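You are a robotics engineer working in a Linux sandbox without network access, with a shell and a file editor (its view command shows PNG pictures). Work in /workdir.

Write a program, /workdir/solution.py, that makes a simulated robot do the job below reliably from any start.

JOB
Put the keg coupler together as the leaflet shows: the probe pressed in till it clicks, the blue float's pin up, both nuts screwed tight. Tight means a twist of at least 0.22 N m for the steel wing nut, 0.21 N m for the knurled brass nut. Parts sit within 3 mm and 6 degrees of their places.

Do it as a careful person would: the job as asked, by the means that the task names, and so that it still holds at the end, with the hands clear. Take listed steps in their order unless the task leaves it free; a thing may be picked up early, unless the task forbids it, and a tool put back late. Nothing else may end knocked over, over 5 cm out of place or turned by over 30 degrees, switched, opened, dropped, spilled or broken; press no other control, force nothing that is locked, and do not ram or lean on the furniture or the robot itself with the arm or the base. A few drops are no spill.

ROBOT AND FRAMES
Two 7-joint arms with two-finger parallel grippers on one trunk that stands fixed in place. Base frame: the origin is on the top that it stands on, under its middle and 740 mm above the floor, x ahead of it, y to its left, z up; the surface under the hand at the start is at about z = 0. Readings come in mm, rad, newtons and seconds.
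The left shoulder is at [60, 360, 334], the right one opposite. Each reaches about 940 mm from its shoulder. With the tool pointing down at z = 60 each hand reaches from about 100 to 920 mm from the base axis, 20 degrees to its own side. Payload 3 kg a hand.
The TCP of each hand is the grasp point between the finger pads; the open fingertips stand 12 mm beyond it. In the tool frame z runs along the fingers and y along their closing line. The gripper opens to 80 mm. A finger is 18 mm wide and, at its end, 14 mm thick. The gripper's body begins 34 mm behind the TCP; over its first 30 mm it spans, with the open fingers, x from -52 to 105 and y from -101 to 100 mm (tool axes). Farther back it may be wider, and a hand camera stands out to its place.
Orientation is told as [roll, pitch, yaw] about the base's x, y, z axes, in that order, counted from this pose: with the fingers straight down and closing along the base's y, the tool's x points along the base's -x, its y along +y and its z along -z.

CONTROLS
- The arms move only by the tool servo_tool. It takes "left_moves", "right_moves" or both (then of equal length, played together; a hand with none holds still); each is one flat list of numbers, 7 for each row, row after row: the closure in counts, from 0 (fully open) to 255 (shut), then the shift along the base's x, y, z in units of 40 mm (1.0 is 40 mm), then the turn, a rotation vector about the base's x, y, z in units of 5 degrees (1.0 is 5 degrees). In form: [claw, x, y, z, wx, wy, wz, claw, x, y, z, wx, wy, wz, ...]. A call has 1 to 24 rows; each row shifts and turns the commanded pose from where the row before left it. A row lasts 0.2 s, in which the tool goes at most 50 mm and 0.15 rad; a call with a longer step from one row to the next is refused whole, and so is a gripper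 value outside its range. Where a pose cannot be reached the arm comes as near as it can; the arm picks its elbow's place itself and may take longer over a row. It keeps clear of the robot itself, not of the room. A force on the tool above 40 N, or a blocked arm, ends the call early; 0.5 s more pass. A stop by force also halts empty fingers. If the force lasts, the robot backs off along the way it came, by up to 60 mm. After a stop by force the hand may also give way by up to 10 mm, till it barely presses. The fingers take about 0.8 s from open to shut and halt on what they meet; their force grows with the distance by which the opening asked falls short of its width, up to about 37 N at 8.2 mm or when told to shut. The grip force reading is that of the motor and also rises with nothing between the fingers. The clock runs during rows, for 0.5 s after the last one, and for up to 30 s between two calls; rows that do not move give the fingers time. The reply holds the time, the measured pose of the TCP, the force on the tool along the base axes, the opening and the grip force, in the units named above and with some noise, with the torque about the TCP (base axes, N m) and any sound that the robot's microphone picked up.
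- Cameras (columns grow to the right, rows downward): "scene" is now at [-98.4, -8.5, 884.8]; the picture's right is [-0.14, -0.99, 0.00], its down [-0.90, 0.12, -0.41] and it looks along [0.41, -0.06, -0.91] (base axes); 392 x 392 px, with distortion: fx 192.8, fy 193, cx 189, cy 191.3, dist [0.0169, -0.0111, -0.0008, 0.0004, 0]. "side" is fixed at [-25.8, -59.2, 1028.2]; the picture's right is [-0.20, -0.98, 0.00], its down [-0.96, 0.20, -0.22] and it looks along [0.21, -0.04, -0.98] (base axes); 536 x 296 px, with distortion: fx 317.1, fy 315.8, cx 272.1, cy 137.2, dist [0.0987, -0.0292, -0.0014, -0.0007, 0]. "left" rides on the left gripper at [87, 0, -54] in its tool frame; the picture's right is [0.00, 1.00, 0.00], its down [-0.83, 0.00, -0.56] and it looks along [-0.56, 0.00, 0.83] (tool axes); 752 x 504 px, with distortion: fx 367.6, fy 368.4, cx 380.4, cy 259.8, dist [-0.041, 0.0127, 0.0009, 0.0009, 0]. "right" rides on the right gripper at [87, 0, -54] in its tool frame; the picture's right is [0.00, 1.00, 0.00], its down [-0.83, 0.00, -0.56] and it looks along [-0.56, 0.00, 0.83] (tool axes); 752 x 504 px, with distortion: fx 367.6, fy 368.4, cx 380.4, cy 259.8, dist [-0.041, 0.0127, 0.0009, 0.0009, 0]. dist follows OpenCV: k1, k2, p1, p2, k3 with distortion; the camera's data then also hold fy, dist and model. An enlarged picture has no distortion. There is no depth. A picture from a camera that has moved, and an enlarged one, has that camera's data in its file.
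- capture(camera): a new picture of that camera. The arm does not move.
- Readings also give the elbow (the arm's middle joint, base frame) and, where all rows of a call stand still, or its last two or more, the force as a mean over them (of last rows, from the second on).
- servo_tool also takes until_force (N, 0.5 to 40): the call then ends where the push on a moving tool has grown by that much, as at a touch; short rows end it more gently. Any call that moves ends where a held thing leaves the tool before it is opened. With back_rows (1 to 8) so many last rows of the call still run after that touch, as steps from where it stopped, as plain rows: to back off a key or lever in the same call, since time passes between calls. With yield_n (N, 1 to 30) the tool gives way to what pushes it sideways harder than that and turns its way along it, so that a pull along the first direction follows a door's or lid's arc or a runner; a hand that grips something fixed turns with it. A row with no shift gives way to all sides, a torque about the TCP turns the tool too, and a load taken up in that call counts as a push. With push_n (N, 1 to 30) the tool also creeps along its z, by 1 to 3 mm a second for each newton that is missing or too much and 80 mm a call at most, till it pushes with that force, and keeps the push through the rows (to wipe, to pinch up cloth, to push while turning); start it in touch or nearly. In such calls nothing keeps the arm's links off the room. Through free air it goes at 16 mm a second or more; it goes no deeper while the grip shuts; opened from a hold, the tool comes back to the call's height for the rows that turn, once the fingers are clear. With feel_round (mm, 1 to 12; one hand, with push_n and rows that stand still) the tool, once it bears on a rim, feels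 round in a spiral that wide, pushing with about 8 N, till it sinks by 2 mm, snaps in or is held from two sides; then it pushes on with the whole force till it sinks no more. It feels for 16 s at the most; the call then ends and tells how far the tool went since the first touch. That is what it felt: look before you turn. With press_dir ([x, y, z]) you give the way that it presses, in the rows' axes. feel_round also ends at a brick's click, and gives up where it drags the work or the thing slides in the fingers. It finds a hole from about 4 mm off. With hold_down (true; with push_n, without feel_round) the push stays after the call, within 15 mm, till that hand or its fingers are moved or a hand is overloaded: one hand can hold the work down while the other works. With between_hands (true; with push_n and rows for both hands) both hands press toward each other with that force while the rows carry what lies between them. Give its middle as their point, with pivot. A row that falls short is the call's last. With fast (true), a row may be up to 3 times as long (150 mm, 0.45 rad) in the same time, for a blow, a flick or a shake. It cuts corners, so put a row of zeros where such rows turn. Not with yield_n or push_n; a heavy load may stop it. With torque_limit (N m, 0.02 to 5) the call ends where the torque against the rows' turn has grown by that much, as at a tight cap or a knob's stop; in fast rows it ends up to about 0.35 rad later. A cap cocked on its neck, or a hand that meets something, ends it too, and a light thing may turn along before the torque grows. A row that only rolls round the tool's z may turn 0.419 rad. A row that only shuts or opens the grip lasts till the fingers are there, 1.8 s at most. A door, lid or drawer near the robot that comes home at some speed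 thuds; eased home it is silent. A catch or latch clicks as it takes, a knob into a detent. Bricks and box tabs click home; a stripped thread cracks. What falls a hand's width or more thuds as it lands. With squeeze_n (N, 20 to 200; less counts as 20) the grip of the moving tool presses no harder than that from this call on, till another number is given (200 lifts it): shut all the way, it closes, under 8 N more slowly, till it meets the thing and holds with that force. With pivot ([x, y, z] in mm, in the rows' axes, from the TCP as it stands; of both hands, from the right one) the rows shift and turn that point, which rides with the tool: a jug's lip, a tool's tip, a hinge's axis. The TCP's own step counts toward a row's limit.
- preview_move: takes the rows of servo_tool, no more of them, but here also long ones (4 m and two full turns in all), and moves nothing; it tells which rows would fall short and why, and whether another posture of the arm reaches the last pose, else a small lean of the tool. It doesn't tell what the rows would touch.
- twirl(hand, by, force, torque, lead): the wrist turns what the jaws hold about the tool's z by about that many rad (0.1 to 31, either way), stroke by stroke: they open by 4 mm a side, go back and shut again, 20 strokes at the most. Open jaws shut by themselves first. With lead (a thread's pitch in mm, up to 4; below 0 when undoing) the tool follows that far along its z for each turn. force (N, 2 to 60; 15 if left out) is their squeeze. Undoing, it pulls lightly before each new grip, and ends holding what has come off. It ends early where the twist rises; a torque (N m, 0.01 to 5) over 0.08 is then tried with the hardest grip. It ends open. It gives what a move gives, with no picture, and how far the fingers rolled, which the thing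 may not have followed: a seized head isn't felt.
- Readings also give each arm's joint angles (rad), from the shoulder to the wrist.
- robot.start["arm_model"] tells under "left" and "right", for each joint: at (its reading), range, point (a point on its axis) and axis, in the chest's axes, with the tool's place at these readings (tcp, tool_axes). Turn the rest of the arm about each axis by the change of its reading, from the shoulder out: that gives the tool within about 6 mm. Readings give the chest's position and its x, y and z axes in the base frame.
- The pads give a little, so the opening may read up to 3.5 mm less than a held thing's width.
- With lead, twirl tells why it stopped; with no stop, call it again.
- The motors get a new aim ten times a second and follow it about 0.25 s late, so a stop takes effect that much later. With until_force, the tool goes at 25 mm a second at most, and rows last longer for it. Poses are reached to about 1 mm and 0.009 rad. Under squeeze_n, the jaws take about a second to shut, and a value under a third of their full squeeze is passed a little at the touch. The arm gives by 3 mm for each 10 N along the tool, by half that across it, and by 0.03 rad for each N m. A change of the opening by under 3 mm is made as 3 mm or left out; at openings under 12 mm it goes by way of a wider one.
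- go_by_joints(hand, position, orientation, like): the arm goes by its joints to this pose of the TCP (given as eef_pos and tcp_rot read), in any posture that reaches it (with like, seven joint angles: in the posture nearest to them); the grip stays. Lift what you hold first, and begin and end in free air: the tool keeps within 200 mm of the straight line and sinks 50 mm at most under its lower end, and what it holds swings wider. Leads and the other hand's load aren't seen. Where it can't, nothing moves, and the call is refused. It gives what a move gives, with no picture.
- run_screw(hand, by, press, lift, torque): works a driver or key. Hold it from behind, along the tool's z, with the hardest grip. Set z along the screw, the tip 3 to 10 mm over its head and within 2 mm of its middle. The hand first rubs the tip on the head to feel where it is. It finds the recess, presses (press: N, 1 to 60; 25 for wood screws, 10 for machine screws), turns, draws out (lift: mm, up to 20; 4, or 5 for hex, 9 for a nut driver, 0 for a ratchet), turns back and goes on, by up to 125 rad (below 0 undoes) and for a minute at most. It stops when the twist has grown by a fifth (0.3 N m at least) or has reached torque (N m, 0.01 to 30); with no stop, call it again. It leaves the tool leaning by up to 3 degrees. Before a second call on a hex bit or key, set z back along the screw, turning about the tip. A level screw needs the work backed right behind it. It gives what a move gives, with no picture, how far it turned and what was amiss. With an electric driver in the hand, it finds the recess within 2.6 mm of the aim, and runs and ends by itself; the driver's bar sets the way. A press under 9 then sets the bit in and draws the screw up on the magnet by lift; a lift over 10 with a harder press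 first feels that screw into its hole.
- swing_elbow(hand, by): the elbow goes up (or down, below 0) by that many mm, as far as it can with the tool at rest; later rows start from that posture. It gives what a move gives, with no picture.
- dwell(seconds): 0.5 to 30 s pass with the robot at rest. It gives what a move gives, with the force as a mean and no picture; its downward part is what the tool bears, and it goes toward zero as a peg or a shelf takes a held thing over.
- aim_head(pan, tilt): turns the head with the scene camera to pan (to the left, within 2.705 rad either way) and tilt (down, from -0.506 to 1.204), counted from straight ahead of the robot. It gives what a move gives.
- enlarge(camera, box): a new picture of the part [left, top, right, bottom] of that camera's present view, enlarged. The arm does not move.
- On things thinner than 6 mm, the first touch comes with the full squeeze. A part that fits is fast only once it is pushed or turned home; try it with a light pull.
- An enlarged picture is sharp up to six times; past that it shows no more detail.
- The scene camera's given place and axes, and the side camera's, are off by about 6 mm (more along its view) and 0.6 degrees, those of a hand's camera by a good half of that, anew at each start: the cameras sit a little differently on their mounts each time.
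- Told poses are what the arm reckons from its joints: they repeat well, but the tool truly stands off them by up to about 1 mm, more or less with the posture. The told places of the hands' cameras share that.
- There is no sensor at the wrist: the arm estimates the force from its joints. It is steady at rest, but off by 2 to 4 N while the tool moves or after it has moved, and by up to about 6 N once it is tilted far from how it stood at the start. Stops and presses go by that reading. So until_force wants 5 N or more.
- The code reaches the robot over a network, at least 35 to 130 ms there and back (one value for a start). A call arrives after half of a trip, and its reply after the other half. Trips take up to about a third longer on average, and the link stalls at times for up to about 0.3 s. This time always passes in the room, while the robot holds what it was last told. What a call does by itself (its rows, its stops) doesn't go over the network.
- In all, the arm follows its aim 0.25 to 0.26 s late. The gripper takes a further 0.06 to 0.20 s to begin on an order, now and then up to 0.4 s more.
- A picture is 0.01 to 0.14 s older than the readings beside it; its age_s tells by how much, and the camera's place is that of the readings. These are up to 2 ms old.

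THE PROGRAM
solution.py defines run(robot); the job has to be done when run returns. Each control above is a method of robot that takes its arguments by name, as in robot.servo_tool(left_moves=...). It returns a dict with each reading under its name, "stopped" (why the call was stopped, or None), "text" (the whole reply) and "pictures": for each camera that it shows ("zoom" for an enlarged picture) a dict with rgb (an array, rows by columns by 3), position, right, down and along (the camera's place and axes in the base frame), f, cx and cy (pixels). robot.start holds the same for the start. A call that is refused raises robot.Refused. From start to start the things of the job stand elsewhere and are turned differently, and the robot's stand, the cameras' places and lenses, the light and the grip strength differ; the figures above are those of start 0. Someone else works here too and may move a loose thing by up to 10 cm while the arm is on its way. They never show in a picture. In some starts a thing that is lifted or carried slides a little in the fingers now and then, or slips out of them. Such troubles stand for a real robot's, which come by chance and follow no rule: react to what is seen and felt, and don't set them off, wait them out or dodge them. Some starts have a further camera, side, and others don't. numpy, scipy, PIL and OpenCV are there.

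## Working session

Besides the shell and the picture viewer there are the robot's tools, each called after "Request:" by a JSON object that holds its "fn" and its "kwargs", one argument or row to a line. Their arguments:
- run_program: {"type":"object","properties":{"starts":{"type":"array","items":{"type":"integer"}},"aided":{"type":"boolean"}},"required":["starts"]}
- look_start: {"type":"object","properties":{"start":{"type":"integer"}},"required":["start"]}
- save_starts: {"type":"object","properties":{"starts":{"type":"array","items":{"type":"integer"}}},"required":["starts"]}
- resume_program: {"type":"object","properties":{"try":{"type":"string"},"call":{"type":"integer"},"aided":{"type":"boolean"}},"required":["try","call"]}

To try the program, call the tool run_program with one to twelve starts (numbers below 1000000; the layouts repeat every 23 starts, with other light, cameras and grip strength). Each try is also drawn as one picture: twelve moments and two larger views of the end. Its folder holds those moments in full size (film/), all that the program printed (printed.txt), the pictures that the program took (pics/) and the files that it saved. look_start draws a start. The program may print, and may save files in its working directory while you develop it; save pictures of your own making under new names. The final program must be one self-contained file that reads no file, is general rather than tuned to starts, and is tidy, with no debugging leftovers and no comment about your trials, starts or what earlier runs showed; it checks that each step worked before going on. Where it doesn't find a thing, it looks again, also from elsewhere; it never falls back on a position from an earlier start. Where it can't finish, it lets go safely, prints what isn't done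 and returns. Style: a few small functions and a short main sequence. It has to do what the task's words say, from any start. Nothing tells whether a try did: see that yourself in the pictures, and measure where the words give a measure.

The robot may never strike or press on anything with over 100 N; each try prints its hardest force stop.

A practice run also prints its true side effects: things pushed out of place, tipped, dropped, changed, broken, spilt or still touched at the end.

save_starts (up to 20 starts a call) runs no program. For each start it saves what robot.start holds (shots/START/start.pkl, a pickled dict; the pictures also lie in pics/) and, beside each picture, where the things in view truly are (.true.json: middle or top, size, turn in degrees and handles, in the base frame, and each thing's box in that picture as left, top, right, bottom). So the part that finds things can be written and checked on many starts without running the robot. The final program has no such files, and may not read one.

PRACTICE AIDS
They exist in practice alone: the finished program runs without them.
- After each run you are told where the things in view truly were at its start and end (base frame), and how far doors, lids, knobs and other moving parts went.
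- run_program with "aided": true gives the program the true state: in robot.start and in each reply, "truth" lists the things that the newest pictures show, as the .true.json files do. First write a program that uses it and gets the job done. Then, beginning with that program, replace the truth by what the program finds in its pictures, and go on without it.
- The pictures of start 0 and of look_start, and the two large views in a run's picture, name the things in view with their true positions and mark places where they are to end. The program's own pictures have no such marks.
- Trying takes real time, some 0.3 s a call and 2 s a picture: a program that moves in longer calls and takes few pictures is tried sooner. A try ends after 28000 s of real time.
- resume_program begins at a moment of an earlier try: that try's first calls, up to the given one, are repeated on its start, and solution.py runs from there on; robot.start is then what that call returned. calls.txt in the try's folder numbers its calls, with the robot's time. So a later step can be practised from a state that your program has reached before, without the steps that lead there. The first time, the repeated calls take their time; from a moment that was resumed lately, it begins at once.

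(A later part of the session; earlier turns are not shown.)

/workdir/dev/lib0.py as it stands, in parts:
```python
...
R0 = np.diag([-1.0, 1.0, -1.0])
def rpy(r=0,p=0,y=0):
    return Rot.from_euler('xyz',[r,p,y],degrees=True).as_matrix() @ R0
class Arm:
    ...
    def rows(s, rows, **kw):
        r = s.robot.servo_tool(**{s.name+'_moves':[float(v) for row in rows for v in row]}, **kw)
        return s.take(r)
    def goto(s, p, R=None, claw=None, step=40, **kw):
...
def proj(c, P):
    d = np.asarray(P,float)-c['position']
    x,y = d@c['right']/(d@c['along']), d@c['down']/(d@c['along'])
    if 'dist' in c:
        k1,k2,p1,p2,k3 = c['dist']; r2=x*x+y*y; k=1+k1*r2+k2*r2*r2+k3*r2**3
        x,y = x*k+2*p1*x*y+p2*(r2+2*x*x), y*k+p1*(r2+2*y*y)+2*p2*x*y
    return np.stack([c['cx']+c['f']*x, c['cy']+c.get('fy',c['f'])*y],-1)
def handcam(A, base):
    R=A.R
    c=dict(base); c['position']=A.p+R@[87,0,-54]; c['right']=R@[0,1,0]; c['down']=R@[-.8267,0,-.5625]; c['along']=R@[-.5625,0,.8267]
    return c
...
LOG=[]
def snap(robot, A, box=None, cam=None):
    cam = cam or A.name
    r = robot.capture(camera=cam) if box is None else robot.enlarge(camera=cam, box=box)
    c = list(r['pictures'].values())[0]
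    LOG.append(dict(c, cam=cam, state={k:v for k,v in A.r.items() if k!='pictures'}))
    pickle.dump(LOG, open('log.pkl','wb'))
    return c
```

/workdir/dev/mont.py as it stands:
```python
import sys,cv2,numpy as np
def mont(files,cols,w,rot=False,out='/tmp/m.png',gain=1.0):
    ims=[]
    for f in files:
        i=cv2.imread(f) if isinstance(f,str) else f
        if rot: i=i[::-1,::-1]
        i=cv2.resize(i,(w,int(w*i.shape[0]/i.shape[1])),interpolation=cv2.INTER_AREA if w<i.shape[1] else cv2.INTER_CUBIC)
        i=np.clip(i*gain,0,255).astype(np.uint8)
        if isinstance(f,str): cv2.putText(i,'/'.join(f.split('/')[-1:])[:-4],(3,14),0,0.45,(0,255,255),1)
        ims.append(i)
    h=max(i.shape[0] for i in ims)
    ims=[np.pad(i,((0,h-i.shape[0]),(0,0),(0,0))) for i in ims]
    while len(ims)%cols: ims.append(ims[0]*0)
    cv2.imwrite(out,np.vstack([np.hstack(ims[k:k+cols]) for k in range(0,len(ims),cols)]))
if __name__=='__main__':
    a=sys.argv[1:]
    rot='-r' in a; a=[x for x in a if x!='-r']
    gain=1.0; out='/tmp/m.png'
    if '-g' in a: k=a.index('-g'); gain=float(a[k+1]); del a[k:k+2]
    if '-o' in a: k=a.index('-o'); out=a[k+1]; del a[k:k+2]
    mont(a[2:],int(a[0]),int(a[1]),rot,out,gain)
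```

View /tmp/m1.png

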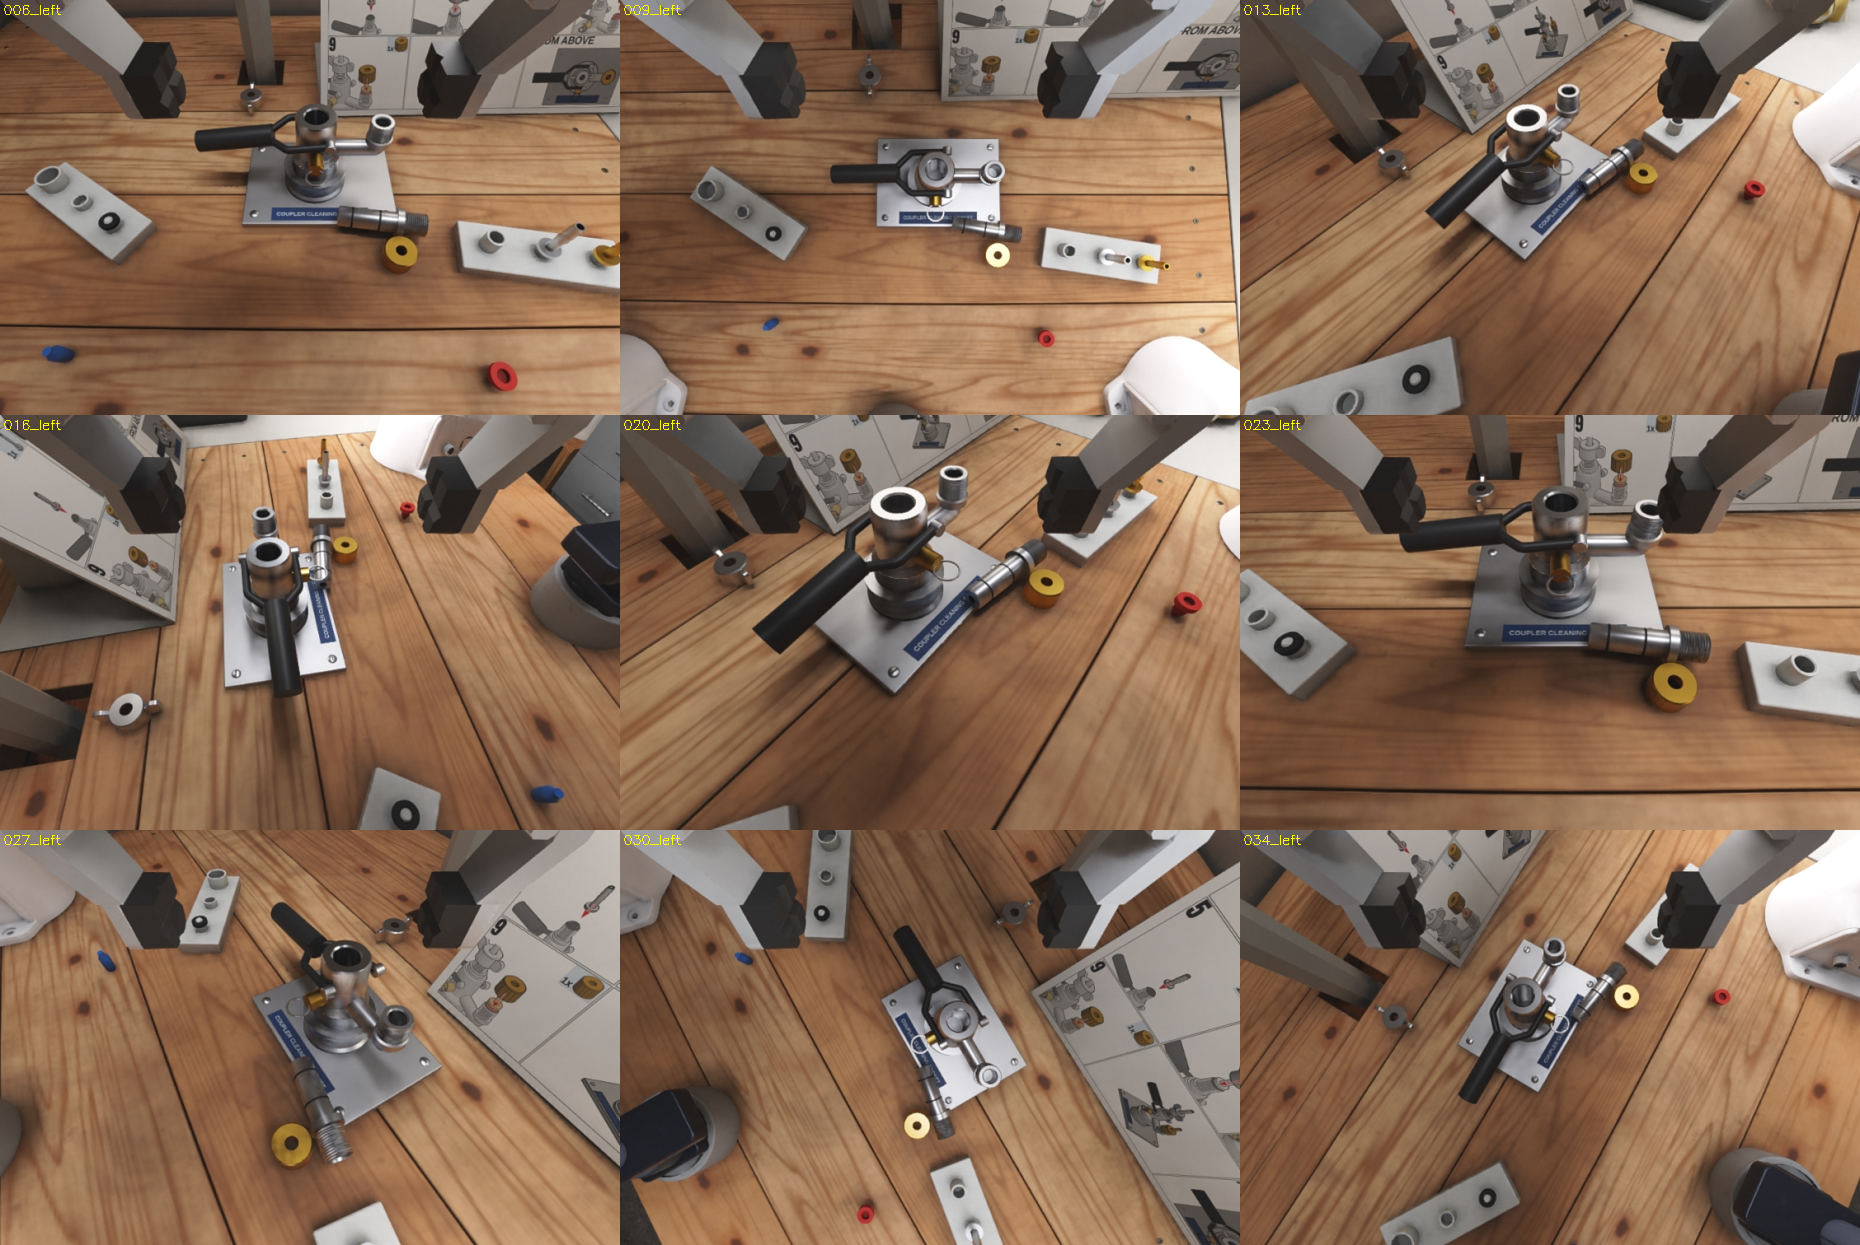

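View /tmp/m2.png

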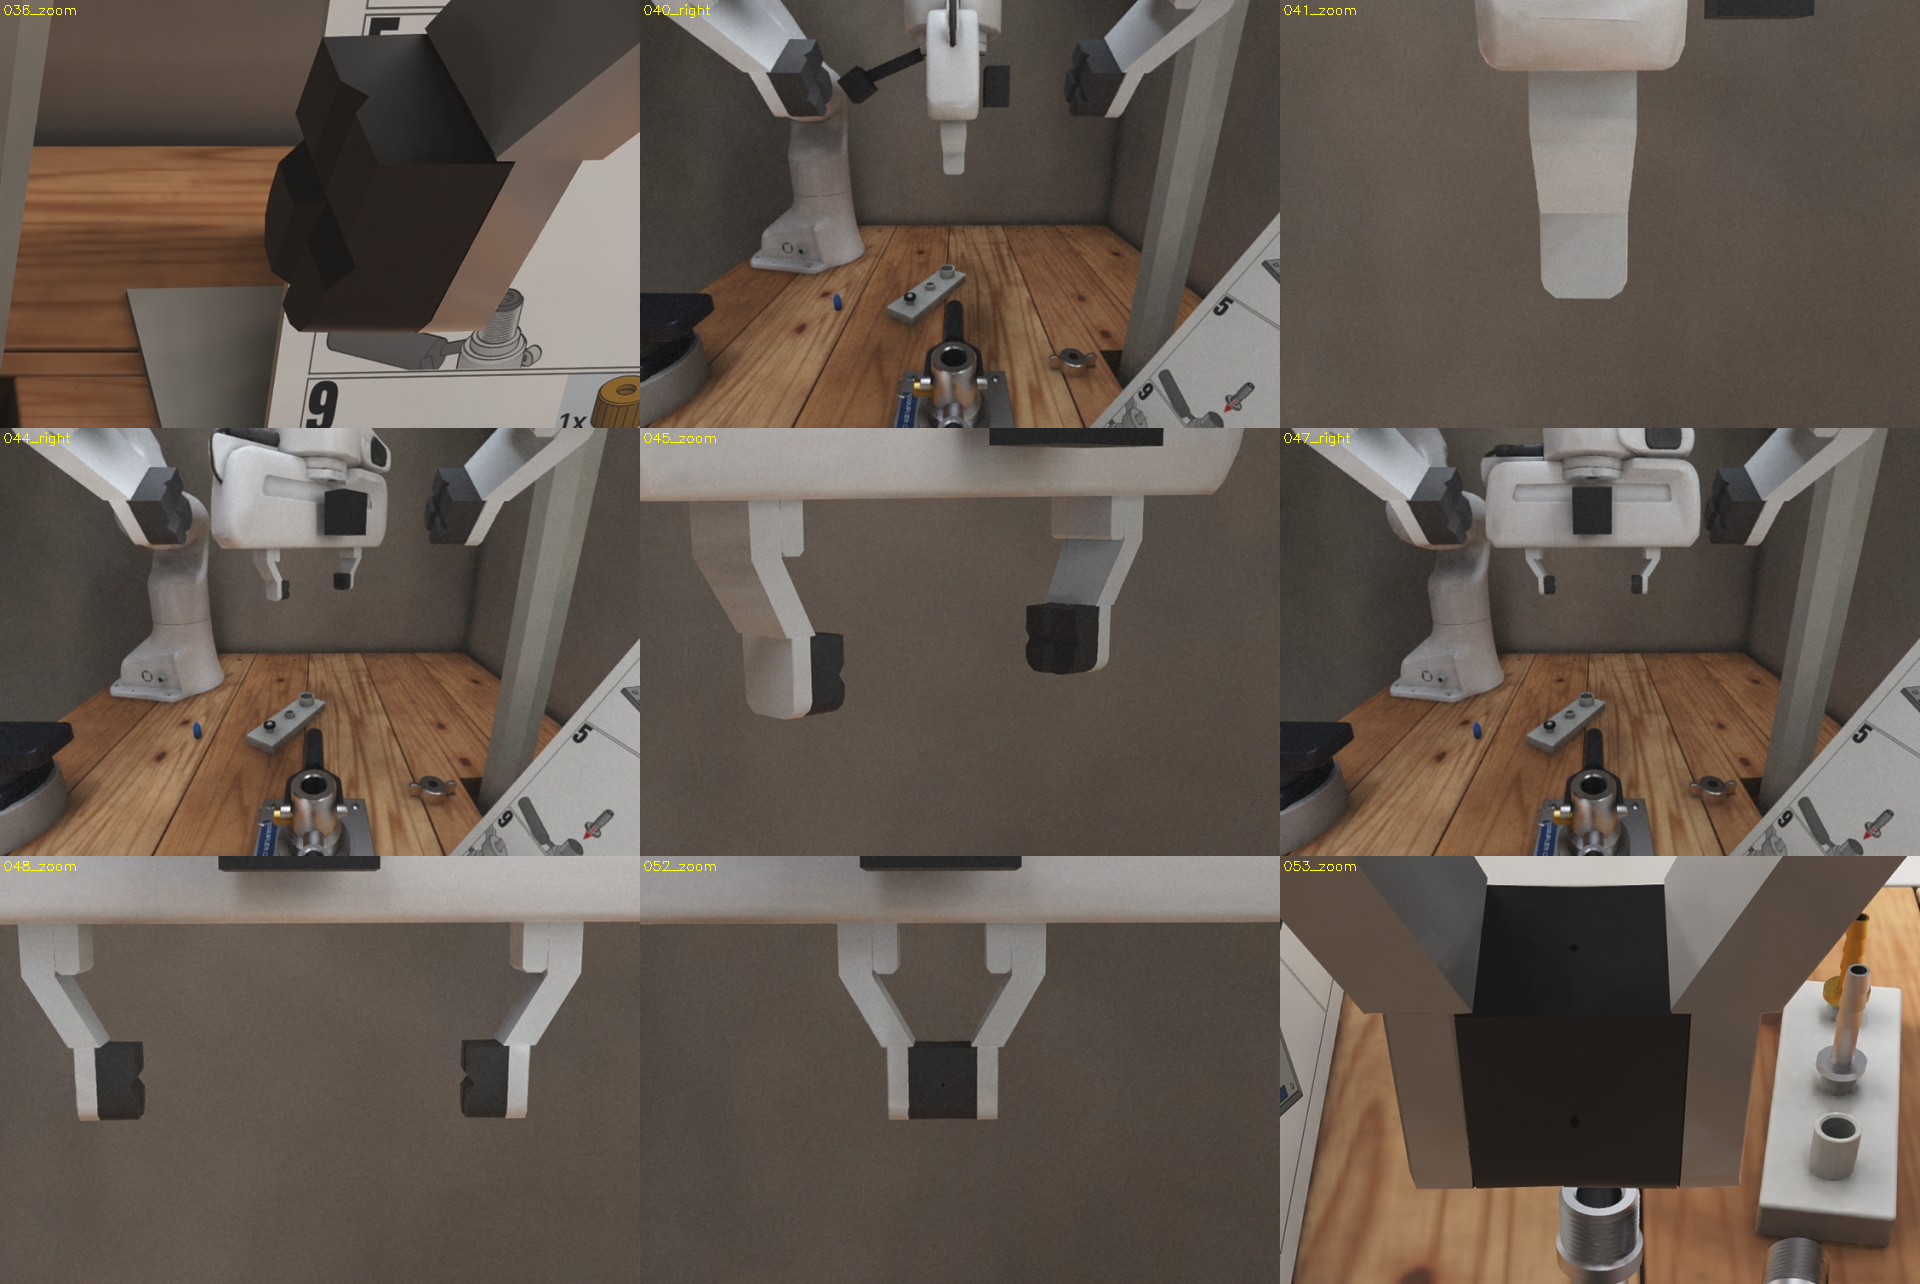

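```bash
cd /workdir; cat > dev/ba.py <<'EOF'
import sys; sys.path.insert(0,'/workdir/dev')
from lib0 import *
from scipy.optimize import least_squares
np.set_printoptions(precision=3,suppress=True,linewidth=200)
log=pickle.load(open(sys.argv[1],'rb'))[:9]
MOUNT=np.array([[0,1,0],[-.8267,0,-.5625],[-.5625,0,.8267]]).T
def pose(c,mode):
    if mode=='cam':
        M=np.stack([c['right'],c['down'],c['along']],1); return Rot.from_matrix(M).as_matrix(), c['position']
    s=c['state']; R=Rot.from_euler('xyz',s[c['cam']+'_tcp_rot']).as_matrix()@R0
    if mode=='tool': return R@MOUNT, s[c['cam']+'_eef_pos']+R@[87,0,-54]
def cam(c,mode,d):
    M,p=pose(c,mode); p=p+M@d[:3]; M=M@Rot.from_rotvec(np.array(d[3:6])/300).as_matrix()
    return dict(c,position=p,right=M[:,0],down=M[:,1],along=M[:,2])
for c in log:
    M,p=pose(c,'cam'); M2,p2=pose(c,'tool'); print(p-p2, M2.T@(p-p2), Rot.from_matrix(M@M2.T).as_rotvec()*1000, c['age_s'])
def rays(c,uv):
    K=np.array([[c['f'],0,c['cx']],[0,c['fy'],c['cy']],[0,0,1]])
    n=cv2.undistortPointsIter(uv.reshape(-1,1,2).astype(float),K,c['dist'],None,None,(3,30,1e-9)).reshape(-1,2)
    return np.c_[n,np.ones(len(n))]
X,Y=np.meshgrid(np.arange(50,600,1.),np.arange(-380,380,1.),indexing='ij')
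G=np.stack([X,Y,X*0],-1)
def rect(c):
    uv=proj(c,G).astype(np.float32); g=np.log(c['rgb'].astype(np.float32).mean(2)+5)
    im=cv2.remap(g,uv[...,0],uv[...,1],cv2.INTER_CUBIC)
    rgb=cv2.remap(c['rgb'],uv[...,0],uv[...,1],cv2.INTER_LINEAR).astype(float)
    ok=(uv[...,0]>3)&(uv[...,0]<748)&(uv[...,1]>3)&(uv[...,1]<500)&((G-c['position'])@c['along']>50)&(rgb[...,0]>1.25*rgb[...,2])&(np.linalg.norm(G-c['position'],axis=-1)<600)
    ok=cv2.erode(cv2.medianBlur(ok.astype(np.uint8),7),np.ones((25,25)))
    hp=cv2.GaussianBlur(im,(0,0),1.2)-cv2.GaussianBlur(im,(0,0),6)
    return np.clip(128+hp*500,0,255).astype(np.uint8),ok
for mode in ('cam','tool'):
  d=np.zeros(9)
  for it in range(2):
    cs=[cam(c,mode,d) for c in log]; G[...,2]=d[6]; rs=[rect(c) for c in cs]
    obs=[]
    for i in range(len(cs)):
      for j in range(i+1,len(cs)):
        m=rs[i][1]&rs[j][1]
        p=cv2.goodFeaturesToTrack(rs[i][0],150,0.02,12,mask=m,blockSize=15)
        if p is None: continue
        q,ok,_=cv2.calcOpticalFlowPyrLK(rs[i][0],rs[j][0],p,None,winSize=(25,25),maxLevel=2-2*it)
        b,ok2,_=cv2.calcOpticalFlowPyrLK(rs[j][0],rs[i][0],q,None,winSize=(25,25),maxLevel=2-2*it)
        k=(ok&ok2).ravel().astype(bool)&(np.linalg.norm(b-p,axis=2).ravel()<0.3)
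        w=lambda a:np.c_[50+a[k,0,1],-380+a[k,0,0],np.full(k.sum(),d[6])]
        if k.sum()>3: obs.append((i,j,rays(cs[i],proj(cs[i],w(p))),rays(cs[j],proj(cs[j],w(q)))))
    def hit(c,r,d):
        D=r@np.stack([c['right'],c['down'],c['along']]); n=np.array([d[7]/300,d[8]/300,1]); t=(d[6]-(c['position']-[300,0,0])@n)/(D@n)
        return (c['position']+D*t[:,None])[:,:2]
    def res(d,split=False):
        cs=[cam(c,mode,d) for c in log]
        o=[(hit(cs[i],a,d)-hit(cs[j],b,d)) for i,j,a,b in obs]
        return o if split else np.concatenate(o).ravel()
    s=least_squares(res,d,loss='cauchy',f_scale=0.5); d=s.x
    print(mode,it,d,len(s.fun),np.median(abs(s.fun)))
  print('tool-frame shift',MOUNT@d[:3])
  for (i,j,_,_),o in zip(obs,res(d,True)):
    if i<2: print(i,j,len(o),np.median(o,0),np.median(abs(o-np.median(o,0)),0))
cv2.imwrite('/tmp/m.png',np.vstack([np.hstack([r[0]*r[1] for r in rs[k:k+2]]) for k in (0,2)]))
EOF
time python3 dev/ba.py runs/006_start0/log.pkl
```

```text
[ 0.2  0.1 -0.8] [ 0.1   -0.285  0.774] [-0.018 -0.165  0.921] 0.032
[ 0.289  0.184 -0.588] [0.185 0.244 0.607] [0.177 0.093 0.235] 0.028
[ 0.014 -0.325 -0.507] [-0.2   -0.068  0.565] [ 0.299 -1.183  0.824] 0.023
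[-0.618 -0.418 -0.613] [-0.541  0.084  0.796] [-0.415 -0.097  1.373] 0.037
[ 0.263 -0.121 -0.525] [ 0.126 -0.08   0.58 ] [-0.542 -0.245  1.21 ] 0.041
[ 0.708  0.07  -0.525] [0.067 0.288 0.833] [1.002 0.443 1.35 ] 0.035
[ 0.086  0.411 -0.674] [ 0.132 -0.048  0.782] [-0.87  -1.088  0.209] 0.028
[-0.257  0.044 -0.929] [ 0.245 -0.155  0.921] [ 0.367 -1.137  0.368] 0.02
[ 0.08   0.086 -0.734] [ 0.112 -0.152  0.718] [-0.052  0.418  1.393] 0.028
cam 0 [-1.752  2.695  4.526 -1.94   1.756 -0.262 -0.552  0.027  0.049] 518 0.303557109827743
cam 1 [-1.998  2.761  4.304 -1.944  1.938 -0.349 -0.354  0.151  0.244] 518 0.2558183514916479
tool-frame shift [-4.704 -1.998  2.005]
0 1 8 [-0.215 -0.049] [0.1   0.072]
0 2 4 [-0.393 -0.095] [0.028 0.053]
0 3 5 [ 0.03  -0.311] [0.184 0.06 ]
0 4 4 [-0.143  0.181] [0.196 0.15 ]
0 5 15 [-0.493 -0.135] [0.43  0.211]
0 6 4 [-0.118 -0.365] [0.139 0.23 ]
0 7 6 [-0.17   0.174] [0.061 0.246]
0 8 12 [-0.249  0.072] [0.592 0.41 ]
1 2 10 [-0.16  -0.069] [0.043 0.309]
1 3 17 [ 0.197 -0.039] [0.161 0.287]
1 4 4 [-0.19   0.048] [0.44  0.135]
1 5 7 [-0.69  -0.265] [0.248 0.164]
1 6 15 [ 0.068 -0.024] [0.073 0.128]
1 7 22 [0.102 0.068] [0.075 0.11 ]
1 8 17 [ 0.17  -0.041] [0.141 0.384]
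tool 0 [-1.539  3.74   5.33  -1.281  1.557 -0.221 -0.067  0.531  0.092] 510 0.41578335753482065
tool 1 [-1.871  3.466  5.234 -1.524  1.772 -0.606  0.187  0.764  0.289] 492 0.33827663756843407
tool-frame shift [-5.809 -1.871  2.378]
0 1 12 [ 0.232 -0.134] [0.195 0.366]
0 5 15 [-0.05   0.264] [0.358 0.149]
0 7 6 [ 0.111 -0.328] [0.153 0.268]
0 8 9 [-0.213  0.184] [0.589 0.454]
1 2 7 [ 0.248 -0.355] [0.128 0.313]
1 3 15 [-0.299 -0.839] [0.212 0.424]
1 5 7 [-0.586  0.041] [0.092 0.278]
1 6 14 [ 0.012 -0.355] [0.075 0.14 ]
1 7 21 [ 0.025 -0.241] [0.122 0.183]
1 8 14 [0.055 0.009] [0.269 0.32 ]
real	0m13.133s
user	0m8.348s
sys	0m1.308s
```

```bash
cd /workdir; cat > dev/ba2.py <<'EOF'
import sys,time; sys.path.insert(0,'/workdir/dev')
from lib0 import *
from scipy.optimize import least_squares
from scipy.ndimage import map_coordinates
np.set_printoptions(precision=2,suppress=True,linewidth=200)
log=pickle.load(open(sys.argv[1],'rb'))[:9]
MOUNT=np.array([[0,1,0],[-.8267,0,-.5625],[-.5625,0,.8267]]).T
def pose(c,mode):
    if mode=='cam':
        M=np.stack([c['right'],c['down'],c['along']],1); return Rot.from_matrix(M).as_matrix(), c['position']
    s=c['state']; R=Rot.from_euler('xyz',s[c['cam']+'_tcp_rot']).as_matrix()@R0
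    if mode=='tool': return R@MOUNT, s[c['cam']+'_eef_pos']+R@[87,0,-54]
X,Y=np.meshgrid(np.arange(50,600,1.),np.arange(-380,380,1.),indexing='ij')
G=np.stack([X,Y,X*0],-1)
def rect(c,M,p):
    c=dict(c,position=p,right=M[:,0],down=M[:,1],along=M[:,2])
    uv=proj(c,G).astype(np.float32)
    rgb=cv2.remap(c['rgb'],uv[...,0],uv[...,1],cv2.INTER_CUBIC).astype(np.float32)
    ok=(rgb[...,0]>1.3*rgb[...,2]+5)&((G-c['position'])@c['along']>50)&(np.linalg.norm(G-c['position'],axis=-1)<600)
    ok=cv2.erode(cv2.medianBlur(ok.astype(np.uint8),9),np.ones((25,25)))
    return np.log(rgb.mean(2)+5),ok
def solve(log,mode,extra=False):
    ps=[pose(c,mode) for c in log]; rs=[rect(c,*p) for c,p in zip(log,ps)]
    ok=np.array([r[1][::4,::4].ravel()>0 for r in rs]); keep=ok.sum(0)>=2; ok=ok[:,keep]; P=G[::4,::4].reshape(-1,3)[keep]
    def res(d,ims,e=None):
        Q=P.copy(); Q[:,2]=d[6]+((P[:,0]-300)*d[7]+P[:,1]*d[8])/300 if len(d)>7 else d[6]; V=np.zeros(ok.shape)
        for k,((M,p),im) in enumerate(zip(ps,ims)):
            D=(Q[ok[k]]-p-M@d[:3]-(0 if e is None else e[k]))@(M@Rot.from_rotvec(d[3:6]/300).as_matrix()@M.T)
            S=p-D*(p[2]/D[:,2:])
            V[k,ok[k]]=map_coordinates(im,[S[:,0]-50,S[:,1]+380],order=1)
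        return (V-V.sum(0)/ok.sum(0))[ok]
    d=np.zeros(9 if extra else 7)
    for s in (5,2.5,1.2):
        ims=[]
        for g,_ in rs:
            hp=cv2.GaussianBlur(g,(0,0),s)-cv2.GaussianBlur(g,(0,0),3*s)
            ims.append(hp/np.sqrt(cv2.GaussianBlur(hp*hp,(0,0),10)+1e-4))
        r=least_squares(lambda x:res(x-100,ims),d+100,loss='cauchy',f_scale=0.3,diff_step=1e-3,max_nfev=10,xtol=1e-4); d=r.x-100
    print(mode,len(log),'shift',MOUNT@d[:3],'rot',d[3:6],d[6:],round(np.median(abs(r.fun)),3))
    return d,res,ims
for mode in ('cam','tool'):
    t=time.time(); d,res,ims=solve(log,mode,True); print(time.time()-t)
    r=least_squares(lambda e:np.r_[res(d,ims,e.reshape(-1,3)-100),3*(e-100)],np.full(27,100.),loss='cauchy',f_scale=0.3,diff_step=1e-3,max_nfev=6)
    print((r.x-100).reshape(-1,3).T,np.median(abs(r.fun)))
for idx in ([0,1,2,3,4,5,6,7,8],[0,1,2,3],[1,3,6,8],[1,2,7],[0,3,6],[1,4,5,8],[1,7,8],[0,1,3,6]):
    print(idx); solve([log[i] for i in idx],'cam')
EOF
time python3 dev/ba2.py runs/006_start0/log.pkl
```

```text
cam 9 shift [-3.87 -2.54  1.1 ] rot [-1.98  2.31 -0.38] [-0.42 -0.45  0.13] 0.073
6.341754913330078
[[ 0.29  0.08  0.08  0.07  0.04 -0.05  0.16  0.09  0.17]
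 [ 0.06  0.27 -0.01  0.01  0.28 -0.04  0.18  0.42  0.07]
 [ 0.04 -0.03 -0.1   0.07  0.09 -0.34 -0.07 -0.08 -0.17]] 0.06574680209159851
tool 9 shift [-3.53 -2.3  -0.06] rot [-1.76  2.02  0.18] [-0.48  0.7   0.26] 0.085
6.222500324249268
[[-0.29  0.1   0.16 -0.07  0.19  0.02  0.31  0.02  0.02]
 [ 0.17  0.47  0.37 -0.08  0.29  0.37 -0.57  0.4   0.06]
 [ 0.3   0.56  0.42  0.2   0.08 -0.3  -0.11  0.14 -0.08]] 0.07097338736057279
[0, 1, 2, 3, 4, 5, 6, 7, 8]
cam 9 shift [-3.39 -2.64 -0.02] rot [-1.8   2.4  -0.67] [-0.46] 0.072
[0, 1, 2, 3]
cam 4 shift [-1.67 -2.94 -3.17] rot [-1.33  2.39 -0.26] [-0.87] 0.069
[1, 3, 6, 8]
cam 4 shift [-4.45 -2.35  2.18] rot [-2.04  2.26 -0.67] [-0.88] 0.054
[1, 2, 7]
cam 3 shift [-2.07 -2.24 -3.42] rot [-1.16  2.2  -0.34] [0.26] 0.056
[0, 3, 6]
cam 3 shift [ -3.56  -3.91 -18.93] rot [-1.94  3.69 -2.28] [18.56] 0.061
[1, 4, 5, 8]
cam 4 shift [-0.93 -2.4  -3.61] rot [-1.24  1.96  0.32] [0.5] 0.074
[1, 7, 8]
cam 3 shift [-13.68  -2.78  18.39] rot [-2.13  1.95  2.55] [-26.08] 0.068
[0, 1, 3, 6]
cam 4 shift [-3.96 -2.35  0.52] rot [-1.65  2.12 -0.03] [-0.75] 0.06
real	0m32.846s
user	0m51.568s
sys	0m0.648s
```

```bash
cd /workdir; cat >> dev/lib0.py <<'EOF'
def zsnap(robot, A, P, half, tag=None):
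    c=handcam(A, robot.start['pictures'][A.name])
    u,v=proj(c,P); h=max(42,half*c['f']/((np.array(P)-c['position'])@c['along']))
    c=snap(robot,A,[int(max(0,u-1.5*h)),int(max(0,v-h)),int(min(752,u+1.5*h)),int(min(504,v+h))])
    LOG[-1]['tag']=tag; LOG[-1]['P']=P
    pickle.dump(LOG, open('log.pkl','wb'))
    return c
def view(A,P,ang,d):
    A.goto([A.p[0],A.p[1],max(A.p[2],230)])
    R=rpy(*ang); T=np.array(P)-R@[-.5625,0,.8267]*d-R@[87,0,-54]
    A.goto([T[0],T[1],max(T[2],230)],R); A.goto(T,R); A.rows([[A.claw]+[0]*6]*2)
    print(np.round(T), np.round(A.p-T,1), A.r[A.name+'_joint angles'])
EOF
cat dev/lib0.py > solution.py; cat >> solution.py <<'EOF'
def run(robot):
    L, R = Arm(robot,'left'), Arm(robot,'right')
    R.goto([400,-560,380], rpy(0,0,0))
    L.goto([380,80,330], rpy(0,0,0))
    C=[300,-40,0]
    for ang,d in (((0,0,-50),330),((0,34,0),400),((0,48,-60),330),((0,-18,-60),300),((30,10,-60),330),((-30,10,-60),330),((0,34,-120),330),((0,0,-130),300),((0,0,20),300)):
        view(L,C,ang,d); snap(robot,L)
    snap(robot,L,[140,340,290,440]); snap(robot,L,[480,340,630,440])
    TOP=[332,-45,90]; GAS=[332,-108,80]; PR=[269,-114,20]; BN=[238,-128,10]; ST=[236,-261,43]; BT=[228,-310,39]; VA=[136,-187,10]; FL=[150,154,13]; WN=[469,35,10]; SE=[263,147,28]
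    view(L,[332,-60,60],(0,-25,-20),260); snap(robot,L); zsnap(robot,L,[332,-45,50],75,'coupler'); zsnap(robot,L,TOP,28,'top'); zsnap(robot,L,GAS,25,'gas'); zsnap(robot,L,PR,35,'probe'); zsnap(robot,L,BN,20,'bnut')
    view(L,[332,-60,60],(0,30,-60),220); zsnap(robot,L,[332,-45,50],75,'coupler'); zsnap(robot,L,TOP,28,'top'); zsnap(robot,L,GAS,25,'gas')
    view(L,[332,-60,60],(0,-5,-120),220); zsnap(robot,L,[332,-45,50],75,'coupler'); zsnap(robot,L,TOP,28,'top'); zsnap(robot,L,GAS,25,'gas'); zsnap(robot,L,PR,35,'probe')
    view(L,PR,(0,34,0),220); zsnap(robot,L,PR,35,'probe'); zsnap(robot,L,BN,20,'bnut')
    view(L,WN,(0,-20,-70),220); zsnap(robot,L,WN,25,'wnut')
    view(L,WN,(0,5,0),220); zsnap(robot,L,WN,35,'wnut')
    view(L,[232,-285,40],(0,-15,-130),240); zsnap(robot,L,ST,25,'stail'); zsnap(robot,L,BT,25,'btail'); zsnap(robot,L,VA,15,'valve'); zsnap(robot,L,[236,-261,17],70,'gash')
    view(L,VA,(0,-20,-110),200); zsnap(robot,L,VA,15,'valve')
    view(L,VA,(0,15,-110),200); zsnap(robot,L,VA,15,'valve'); zsnap(robot,L,ST,25,'stail'); zsnap(robot,L,BT,25,'btail')
    L.goto([L.p[0],L.p[1],260]); L.goto([330,60,260],rpy(0,0,-120))
    view(L,FL,(0,-10,-190),240); zsnap(robot,L,FL,15,'float'); 
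    view(L,SE,(0,-10,-190),200); zsnap(robot,L,SE,15,'seal'); zsnap(robot,L,FL,15,'float'); zsnap(robot,L,[290,189,16],60,'beerh')
    view(L,SE,(0,25,-150),220); zsnap(robot,L,SE,15,'seal'); zsnap(robot,L,FL,15,'float'); zsnap(robot,L,[290,189,16],60,'beerh')
EOF
```

```text
(no output)
```

Request:
{"fn": "run_program", "kwargs": {
  "starts": [0]
}}

```text
start 0: the program ran to its end; ended at 131 s after 131 calls; force stops 0; side effects: none; picture: runs/007_start0/film.png
truly, at the start (base frame, mm): steel hose tail middle [236.0, -261.0, 43.0], turned 81.0 degrees; red gas valve middle [136.0, -187.0, 10.0], turned 71.0 degrees; brass hose tail middle [228.0, -310.0, 39.0], turned 81.0 degrees; steel probe middle [269.0, -114.0, 20.0], turned -5.0 degrees; steel wing nut middle [469.0, 35.0, 10.0], turned -178.0 degrees; knurled brass nut middle [238.0, -128.0, 10.0], turned -143.0 degrees; leaflet middle [541.0, -266.0, 133.0], turned -88.0 degrees; beer parts holder middle [290.0, 189.0, 16.0], turned -122.0 degrees; gas parts holder middle [236.0, -261.0, 17.0], turned -99.0 degrees
truly, at the end (base frame, mm): blue check float middle [150.0, 154.0, 13.0], turned 175.0 degrees; black seal middle [263.0, 147.0, 28.0], turned 58.0 degrees; steel hose tail middle [236.0, -261.0, 43.0], turned 81.0 degrees; red gas valve middle [136.0, -187.0, 10.0], turned 71.0 degrees; brass hose tail middle [228.0, -310.0, 39.0], turned 81.0 degrees; steel probe middle [269.0, -114.0, 20.0], turned -5.0 degrees; steel wing nut middle [469.0, 35.0, 10.0], turned -178.0 degrees; knurled brass nut middle [238.0, -128.0, 10.0], turned -143.0 degrees; beer parts holder middle [290.0, 189.0, 16.0], turned -122.0 degrees; black linen tray middle [440.0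, -660.0, 18.0], turned -90.0 degrees; gas parts holder middle [236.0, -261.0, 17.0], turned -99.0 degrees; yellow tea towel middle [208.0, -726.0, 25.0], its own corners [[201.0, -689.0, 1.0], [239.0, -615.0, 13.0], [174.0, -676.0, 1.0], [172.0, -875.0, 1.0]], 21% lying open; leaflet middle [541.0, -266.0, 133.0], turned -88.0 degrees
757, 0.215, 1.257, -0.106, 1.981, 0.072]
[231.  79. 159.] [-0.2 -0.9 -0.1] [0.386, -0.464, 0.979, 3.011, 1.248, 0.3, -0.866]
[173. -39. 204.] [-0.1  0.6  0.3] [-0.112, -0.398, 1.557, 2.431, -0.045, 1.051, 0.307]
[363.  70. 204.] [-0.2 -0.   0.6] [0.031, 0.021, 0.578, 2.388, 0.422, 1.155, -0.644]
[280. -75. 237.] [-0.   0.4 -0.2] [0.469, 0.246, 0.833, 2.087, -0.592, 1.4, -0.511]
[353.  23. 194.] [-0.8 -0.5  0.5] [0.253, -0.091, 0.614, 2.559, 0.073, 0.66, -1.459]
[223. -68. 194.] [ 0.6 -0.1  0.4] [-0.197, -0.257, 1.428, 2.506, 0.391, 0.712, 1.267]
[218. -18. 181.] [-0.2  0.1 -0.1] [0.126, -0.471, 1.299, 2.847, 0.316, 0.23, 0.791]
[348. -88. 189.] [-0.2 -0.3  0.3] [0.258, 0.614, 0.871, 1.796, -0.401, 1.494, 0.257]
[356. -19. 184.] [1.  0.2 0.4] [-0.586, 0.284, 1.445, 2.463, -0.335, 0.646, -0.972]
[ 310. -114.  147.] [0.1 0.4 0.2] [0.161, 0.592, 0.84, 2.018, 0.063, 1.052, 0.944]
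[442. 109. 118.] [-0.2  0.2  0.3] [-0.072, 0.175, 0.71, 2.641, 0.824, 0.115, -1.417]
[444.  35. 141.] [-0.1 -0.6 -0.4] [-0.243, 0.351, 0.915, 2.33, -0.347, 0.695, 0.927]
[ 286. -221.  167.] [ 0.5 -0.5  0.3] [0.133, 0.785, 1.098, 1.991, -0.677, 0.737, -0.703]
[ 157. -129.  106.] [-0.   0.1  0.2] [0.372, 0.433, 0.805, 2.531, -0.703, 0.075, -0.131]
[ 135. -191.  124.] [  6.   16.7 105. ] [0.291, 0.384, 1.201, 2.122, -0.471, 1.025, -0.161]
STOPPED stopped in row 8 (left hand): the arm was blocked (upper arm on something outside); the commanded pose is now the measured one
STOPPED stopped in row 2 (left hand): the arm was blocked (upper arm on something outside); the commanded pose is now the measured one
STOPPED stopped in row 3 (left hand): the arm was blocked (forearm on something outside); the commanded pose is now the measured one
[221. 141. 147.] [ 60.1 -92.7  88.2] [-1.353, 0.522, 2.269, 2.691, -0.501, 0.885, -1.044]
STOPPED stopped in row 2 (left hand): the arm was blocked (forearm on something outside); the commanded pose is now the measured one
STOPPED stopped in row 2 (left hand): the arm was blocked (forearm on something outside); the commanded pose is now the measured one
[307. 139. 133.] [-23.3 -81.6  99.3] [-1.346, 0.55, 2.238, 2.702, -0.524, 0.902, -1.136]
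STOPPED stopped in row 2 (left hand): the arm was blocked (forearm on something outside); the commanded pose is now the measured one
STOPPED stopped in row 2 (left hand): the arm was blocked; the commanded pose is now the measured one
[245. 137. 159.] [ 36.4 -75.2  71.2] [-1.358, 0.55, 2.257, 2.712, -0.552, 0.909, -1.122]
```

```bash
cd /workdir/runs/007_start0; head -5 printed.txt; python3 -c "
import pickle
for c in pickle.load(open('log.pkl','rb')):
    s=c['state']; print(c.get('tag'), s['left_eef_pos'], s['left_tcp_rot'], s['left_elbow'], round(c['f']))
"; ls film;  python3 /workdir/dev/mont.py 3 620 film/0[5-9]*.png film/1[01]*.png -o /tmp/m1.png
```

```text
[237.  36. 219.] [-0.  0. -0.] [0.853, -0.37, 0.236, 2.779, 0.127, 0.73, 0.105]
[340. -40. 307.] [ 0.2 -0.4 -0.6] [0.688, 0.093, 0.112, 2.016, 0.408, 1.477, 0.67]
[ 348. -124.  220.] [-0.5 -0.3  0.1] [0.89, 0.757, 0.215, 1.257, -0.106, 1.981, 0.072]
[231.  79. 159.] [-0.2 -0.9 -0.1] [0.386, -0.464, 0.979, 3.011, 1.248, 0.3, -0.866]
[173. -39. 204.] [-0.1  0.6  0.3] [-0.112, -0.398, 1.557, 2.431, -0.045, 1.051, 0.307]
None [236.6, 35.6, 218.8] [0.0, 0.0, -0.874] [19.0, 376.8, 658.1] 368
None [340.5, -40.4, 305.9] [-0.005, 0.593, -0.002] [140.0, 282.9, 640.9] 368
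None [347.8, -124.0, 219.8] [0.003, 0.839, -1.04] [220.1, 134.9, 508.1] 368
None [230.9, 78.4, 159.2] [0.0, -0.305, -1.046] [-57.9, 334.1, 637.0] 368
None [173.0, -38.5, 204.0] [0.52, 0.173, -1.049] [-51.1, 263.9, 626.0] 368
None [362.4, 70.3, 204.3] [-0.519, 0.175, -1.047] [134.1, 313.0, 648.2] 368
None [279.7, -74.8, 236.4] [0.0, 0.595, -2.096] [148.9, 246.1, 626.9] 368
None [351.7, 22.1, 194.5] [0.0, 0.007, -2.265] [85.1, 303.9, 654.9] 368
None [223.8, -68.1, 194.4] [0.002, -0.002, 0.344] [9.0, 266.0, 642.8] 368
None [223.8, -68.1, 194.4] [0.002, -0.002, 0.344] [9.0, 266.0, 642.8] 1779
None [223.8, -68.1, 194.4] [0.002, -0.002, 0.344] [9.0, 266.0, 642.8] 1787
None [217.4, -18.3, 180.7] [0.002, -0.433, -0.351] [-73.0, 297.1, 626.1] 368
coupler [217.4, -18.3, 180.7] [0.002, -0.433, -0.351] [-73.0, 297.1, 626.1] 862
top [217.4, -18.3, 180.7] [0.002, -0.433, -0.351] [-73.0, 297.1, 626.1] 2136
gas [217.4, -18.3, 180.7] [0.002, -0.433, -0.351] [-73.0, 297.1, 626.1] 2179
probe [217.4, -18.3, 180.7] [0.002, -0.433, -0.351] [-73.0, 297.1, 626.1] 1726
bnut [217.4, -18.3, 180.7] [0.002, -0.433, -0.351] [-73.0, 297.1, 626.1] 2122
coupler [347.9, -88.1, 189.4] [0.0, 0.518, -1.047] [262.0, 241.2, 562.0] 754
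top [347.9, -88.1, 189.4] [0.0, 0.518, -1.047] [262.0, 241.2, 562.0] 1679
gas [347.9, -88.1, 189.4] [0.0, 0.518, -1.047] [262.0, 241.2, 562.0] 2018
coupler [356.9, -18.4, 184.6] [-0.005, -0.087, -2.091] [186.9, 346.1, 634.2] 723
top [356.9, -18.4, 184.6] [-0.005, -0.087, -2.091] [186.9, 346.1, 634.2] 1690
gas [356.9, -18.4, 184.6] [-0.005, -0.087, -2.091] [186.9, 346.1, 634.2] 2184
probe [356.9, -18.4, 184.6] [-0.005, -0.087, -2.091] [186.9, 346.1, 634.2] 2150
probe [310.1, -113.6, 146.8] [0.0, 0.59, 0.002] [269.0, 264.0, 565.9] 1574
bnut [310.1, -113.6, 146.8] [0.0, 0.59, 0.002] [269.0, 264.0, 565.9] 2184
wnut [442.0, 108.7, 117.9] [0.0, -0.351, -1.222] [180.2, 314.9, 634.1] 2190
wnut [443.4, 34.4, 140.2] [-0.003, 0.091, -0.003] [226.9, 334.0, 612.9] 1574
stail [286.3, -221.4, 167.4] [-0.002, -0.264, -2.26] [298.0, 253.8, 531.0] 2187
btail [286.3, -221.4, 167.4] [-0.002, -0.264, -2.26] [298.0, 253.8, 531.0] 2188
valve [286.3, -221.4, 167.4] [-0.002, -0.264, -2.26] [298.0, 253.8, 531.0] 2107
gash [286.3, -221.4, 167.4] [-0.002, -0.264, -2.26] [298.0, 253.8, 531.0] 843
valve [157.2, -128.6, 106.1] [-0.003, -0.351, -1.918] [210.1, 237.9, 596.9] 2190
valve [140.6, -174.2, 229.1] [0.0, 0.101, -1.923] [178.0, 244.0, 616.1] 2182
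stail [140.6, -174.2, 229.1] [0.0, 0.101, -1.923] [178.0, 244.0, 616.1] 2150
btail [140.6, -174.2, 229.1] [0.0, 0.101, -1.923] [178.0, 244.0, 616.1] 2149
float [281.3, 48.7, 235.1] [-0.016, -0.009, -2.37] [146.0, 455.0, 634.1] 2097
seal [283.5, 57.7, 232.5] [-0.028, -0.019, -2.461] [149.9, 464.0, 630.0] 2107
float [283.5, 57.7, 232.5] [-0.028, -0.019, -2.461] [149.9, 464.0, 630.0] 2114
beerh [283.5, 57.7, 232.5] [-0.028, -0.019, -2.461] [149.9, 464.0, 630.0] 892
seal [281.4, 61.4, 230.6] [-0.026, 0.011, -2.473] [147.9, 465.1, 630.9] 2117
float [281.4, 61.4, 230.6] [-0.026, 0.011, -2.473] [147.9, 465.1, 630.9] 2119
beerh [281.4, 61.4, 230.6] [-0.026, 0.011, -2.473] [147.9, 465.1, 630.9] 914
00_0s.png
01_11s.png
02_22s.png
03_34s.png
04_45s.png
05_55s.png
06_68s.png
07_83s.png
08_97s.png
09_109s.png
10_122s.png
11_131s.png
```

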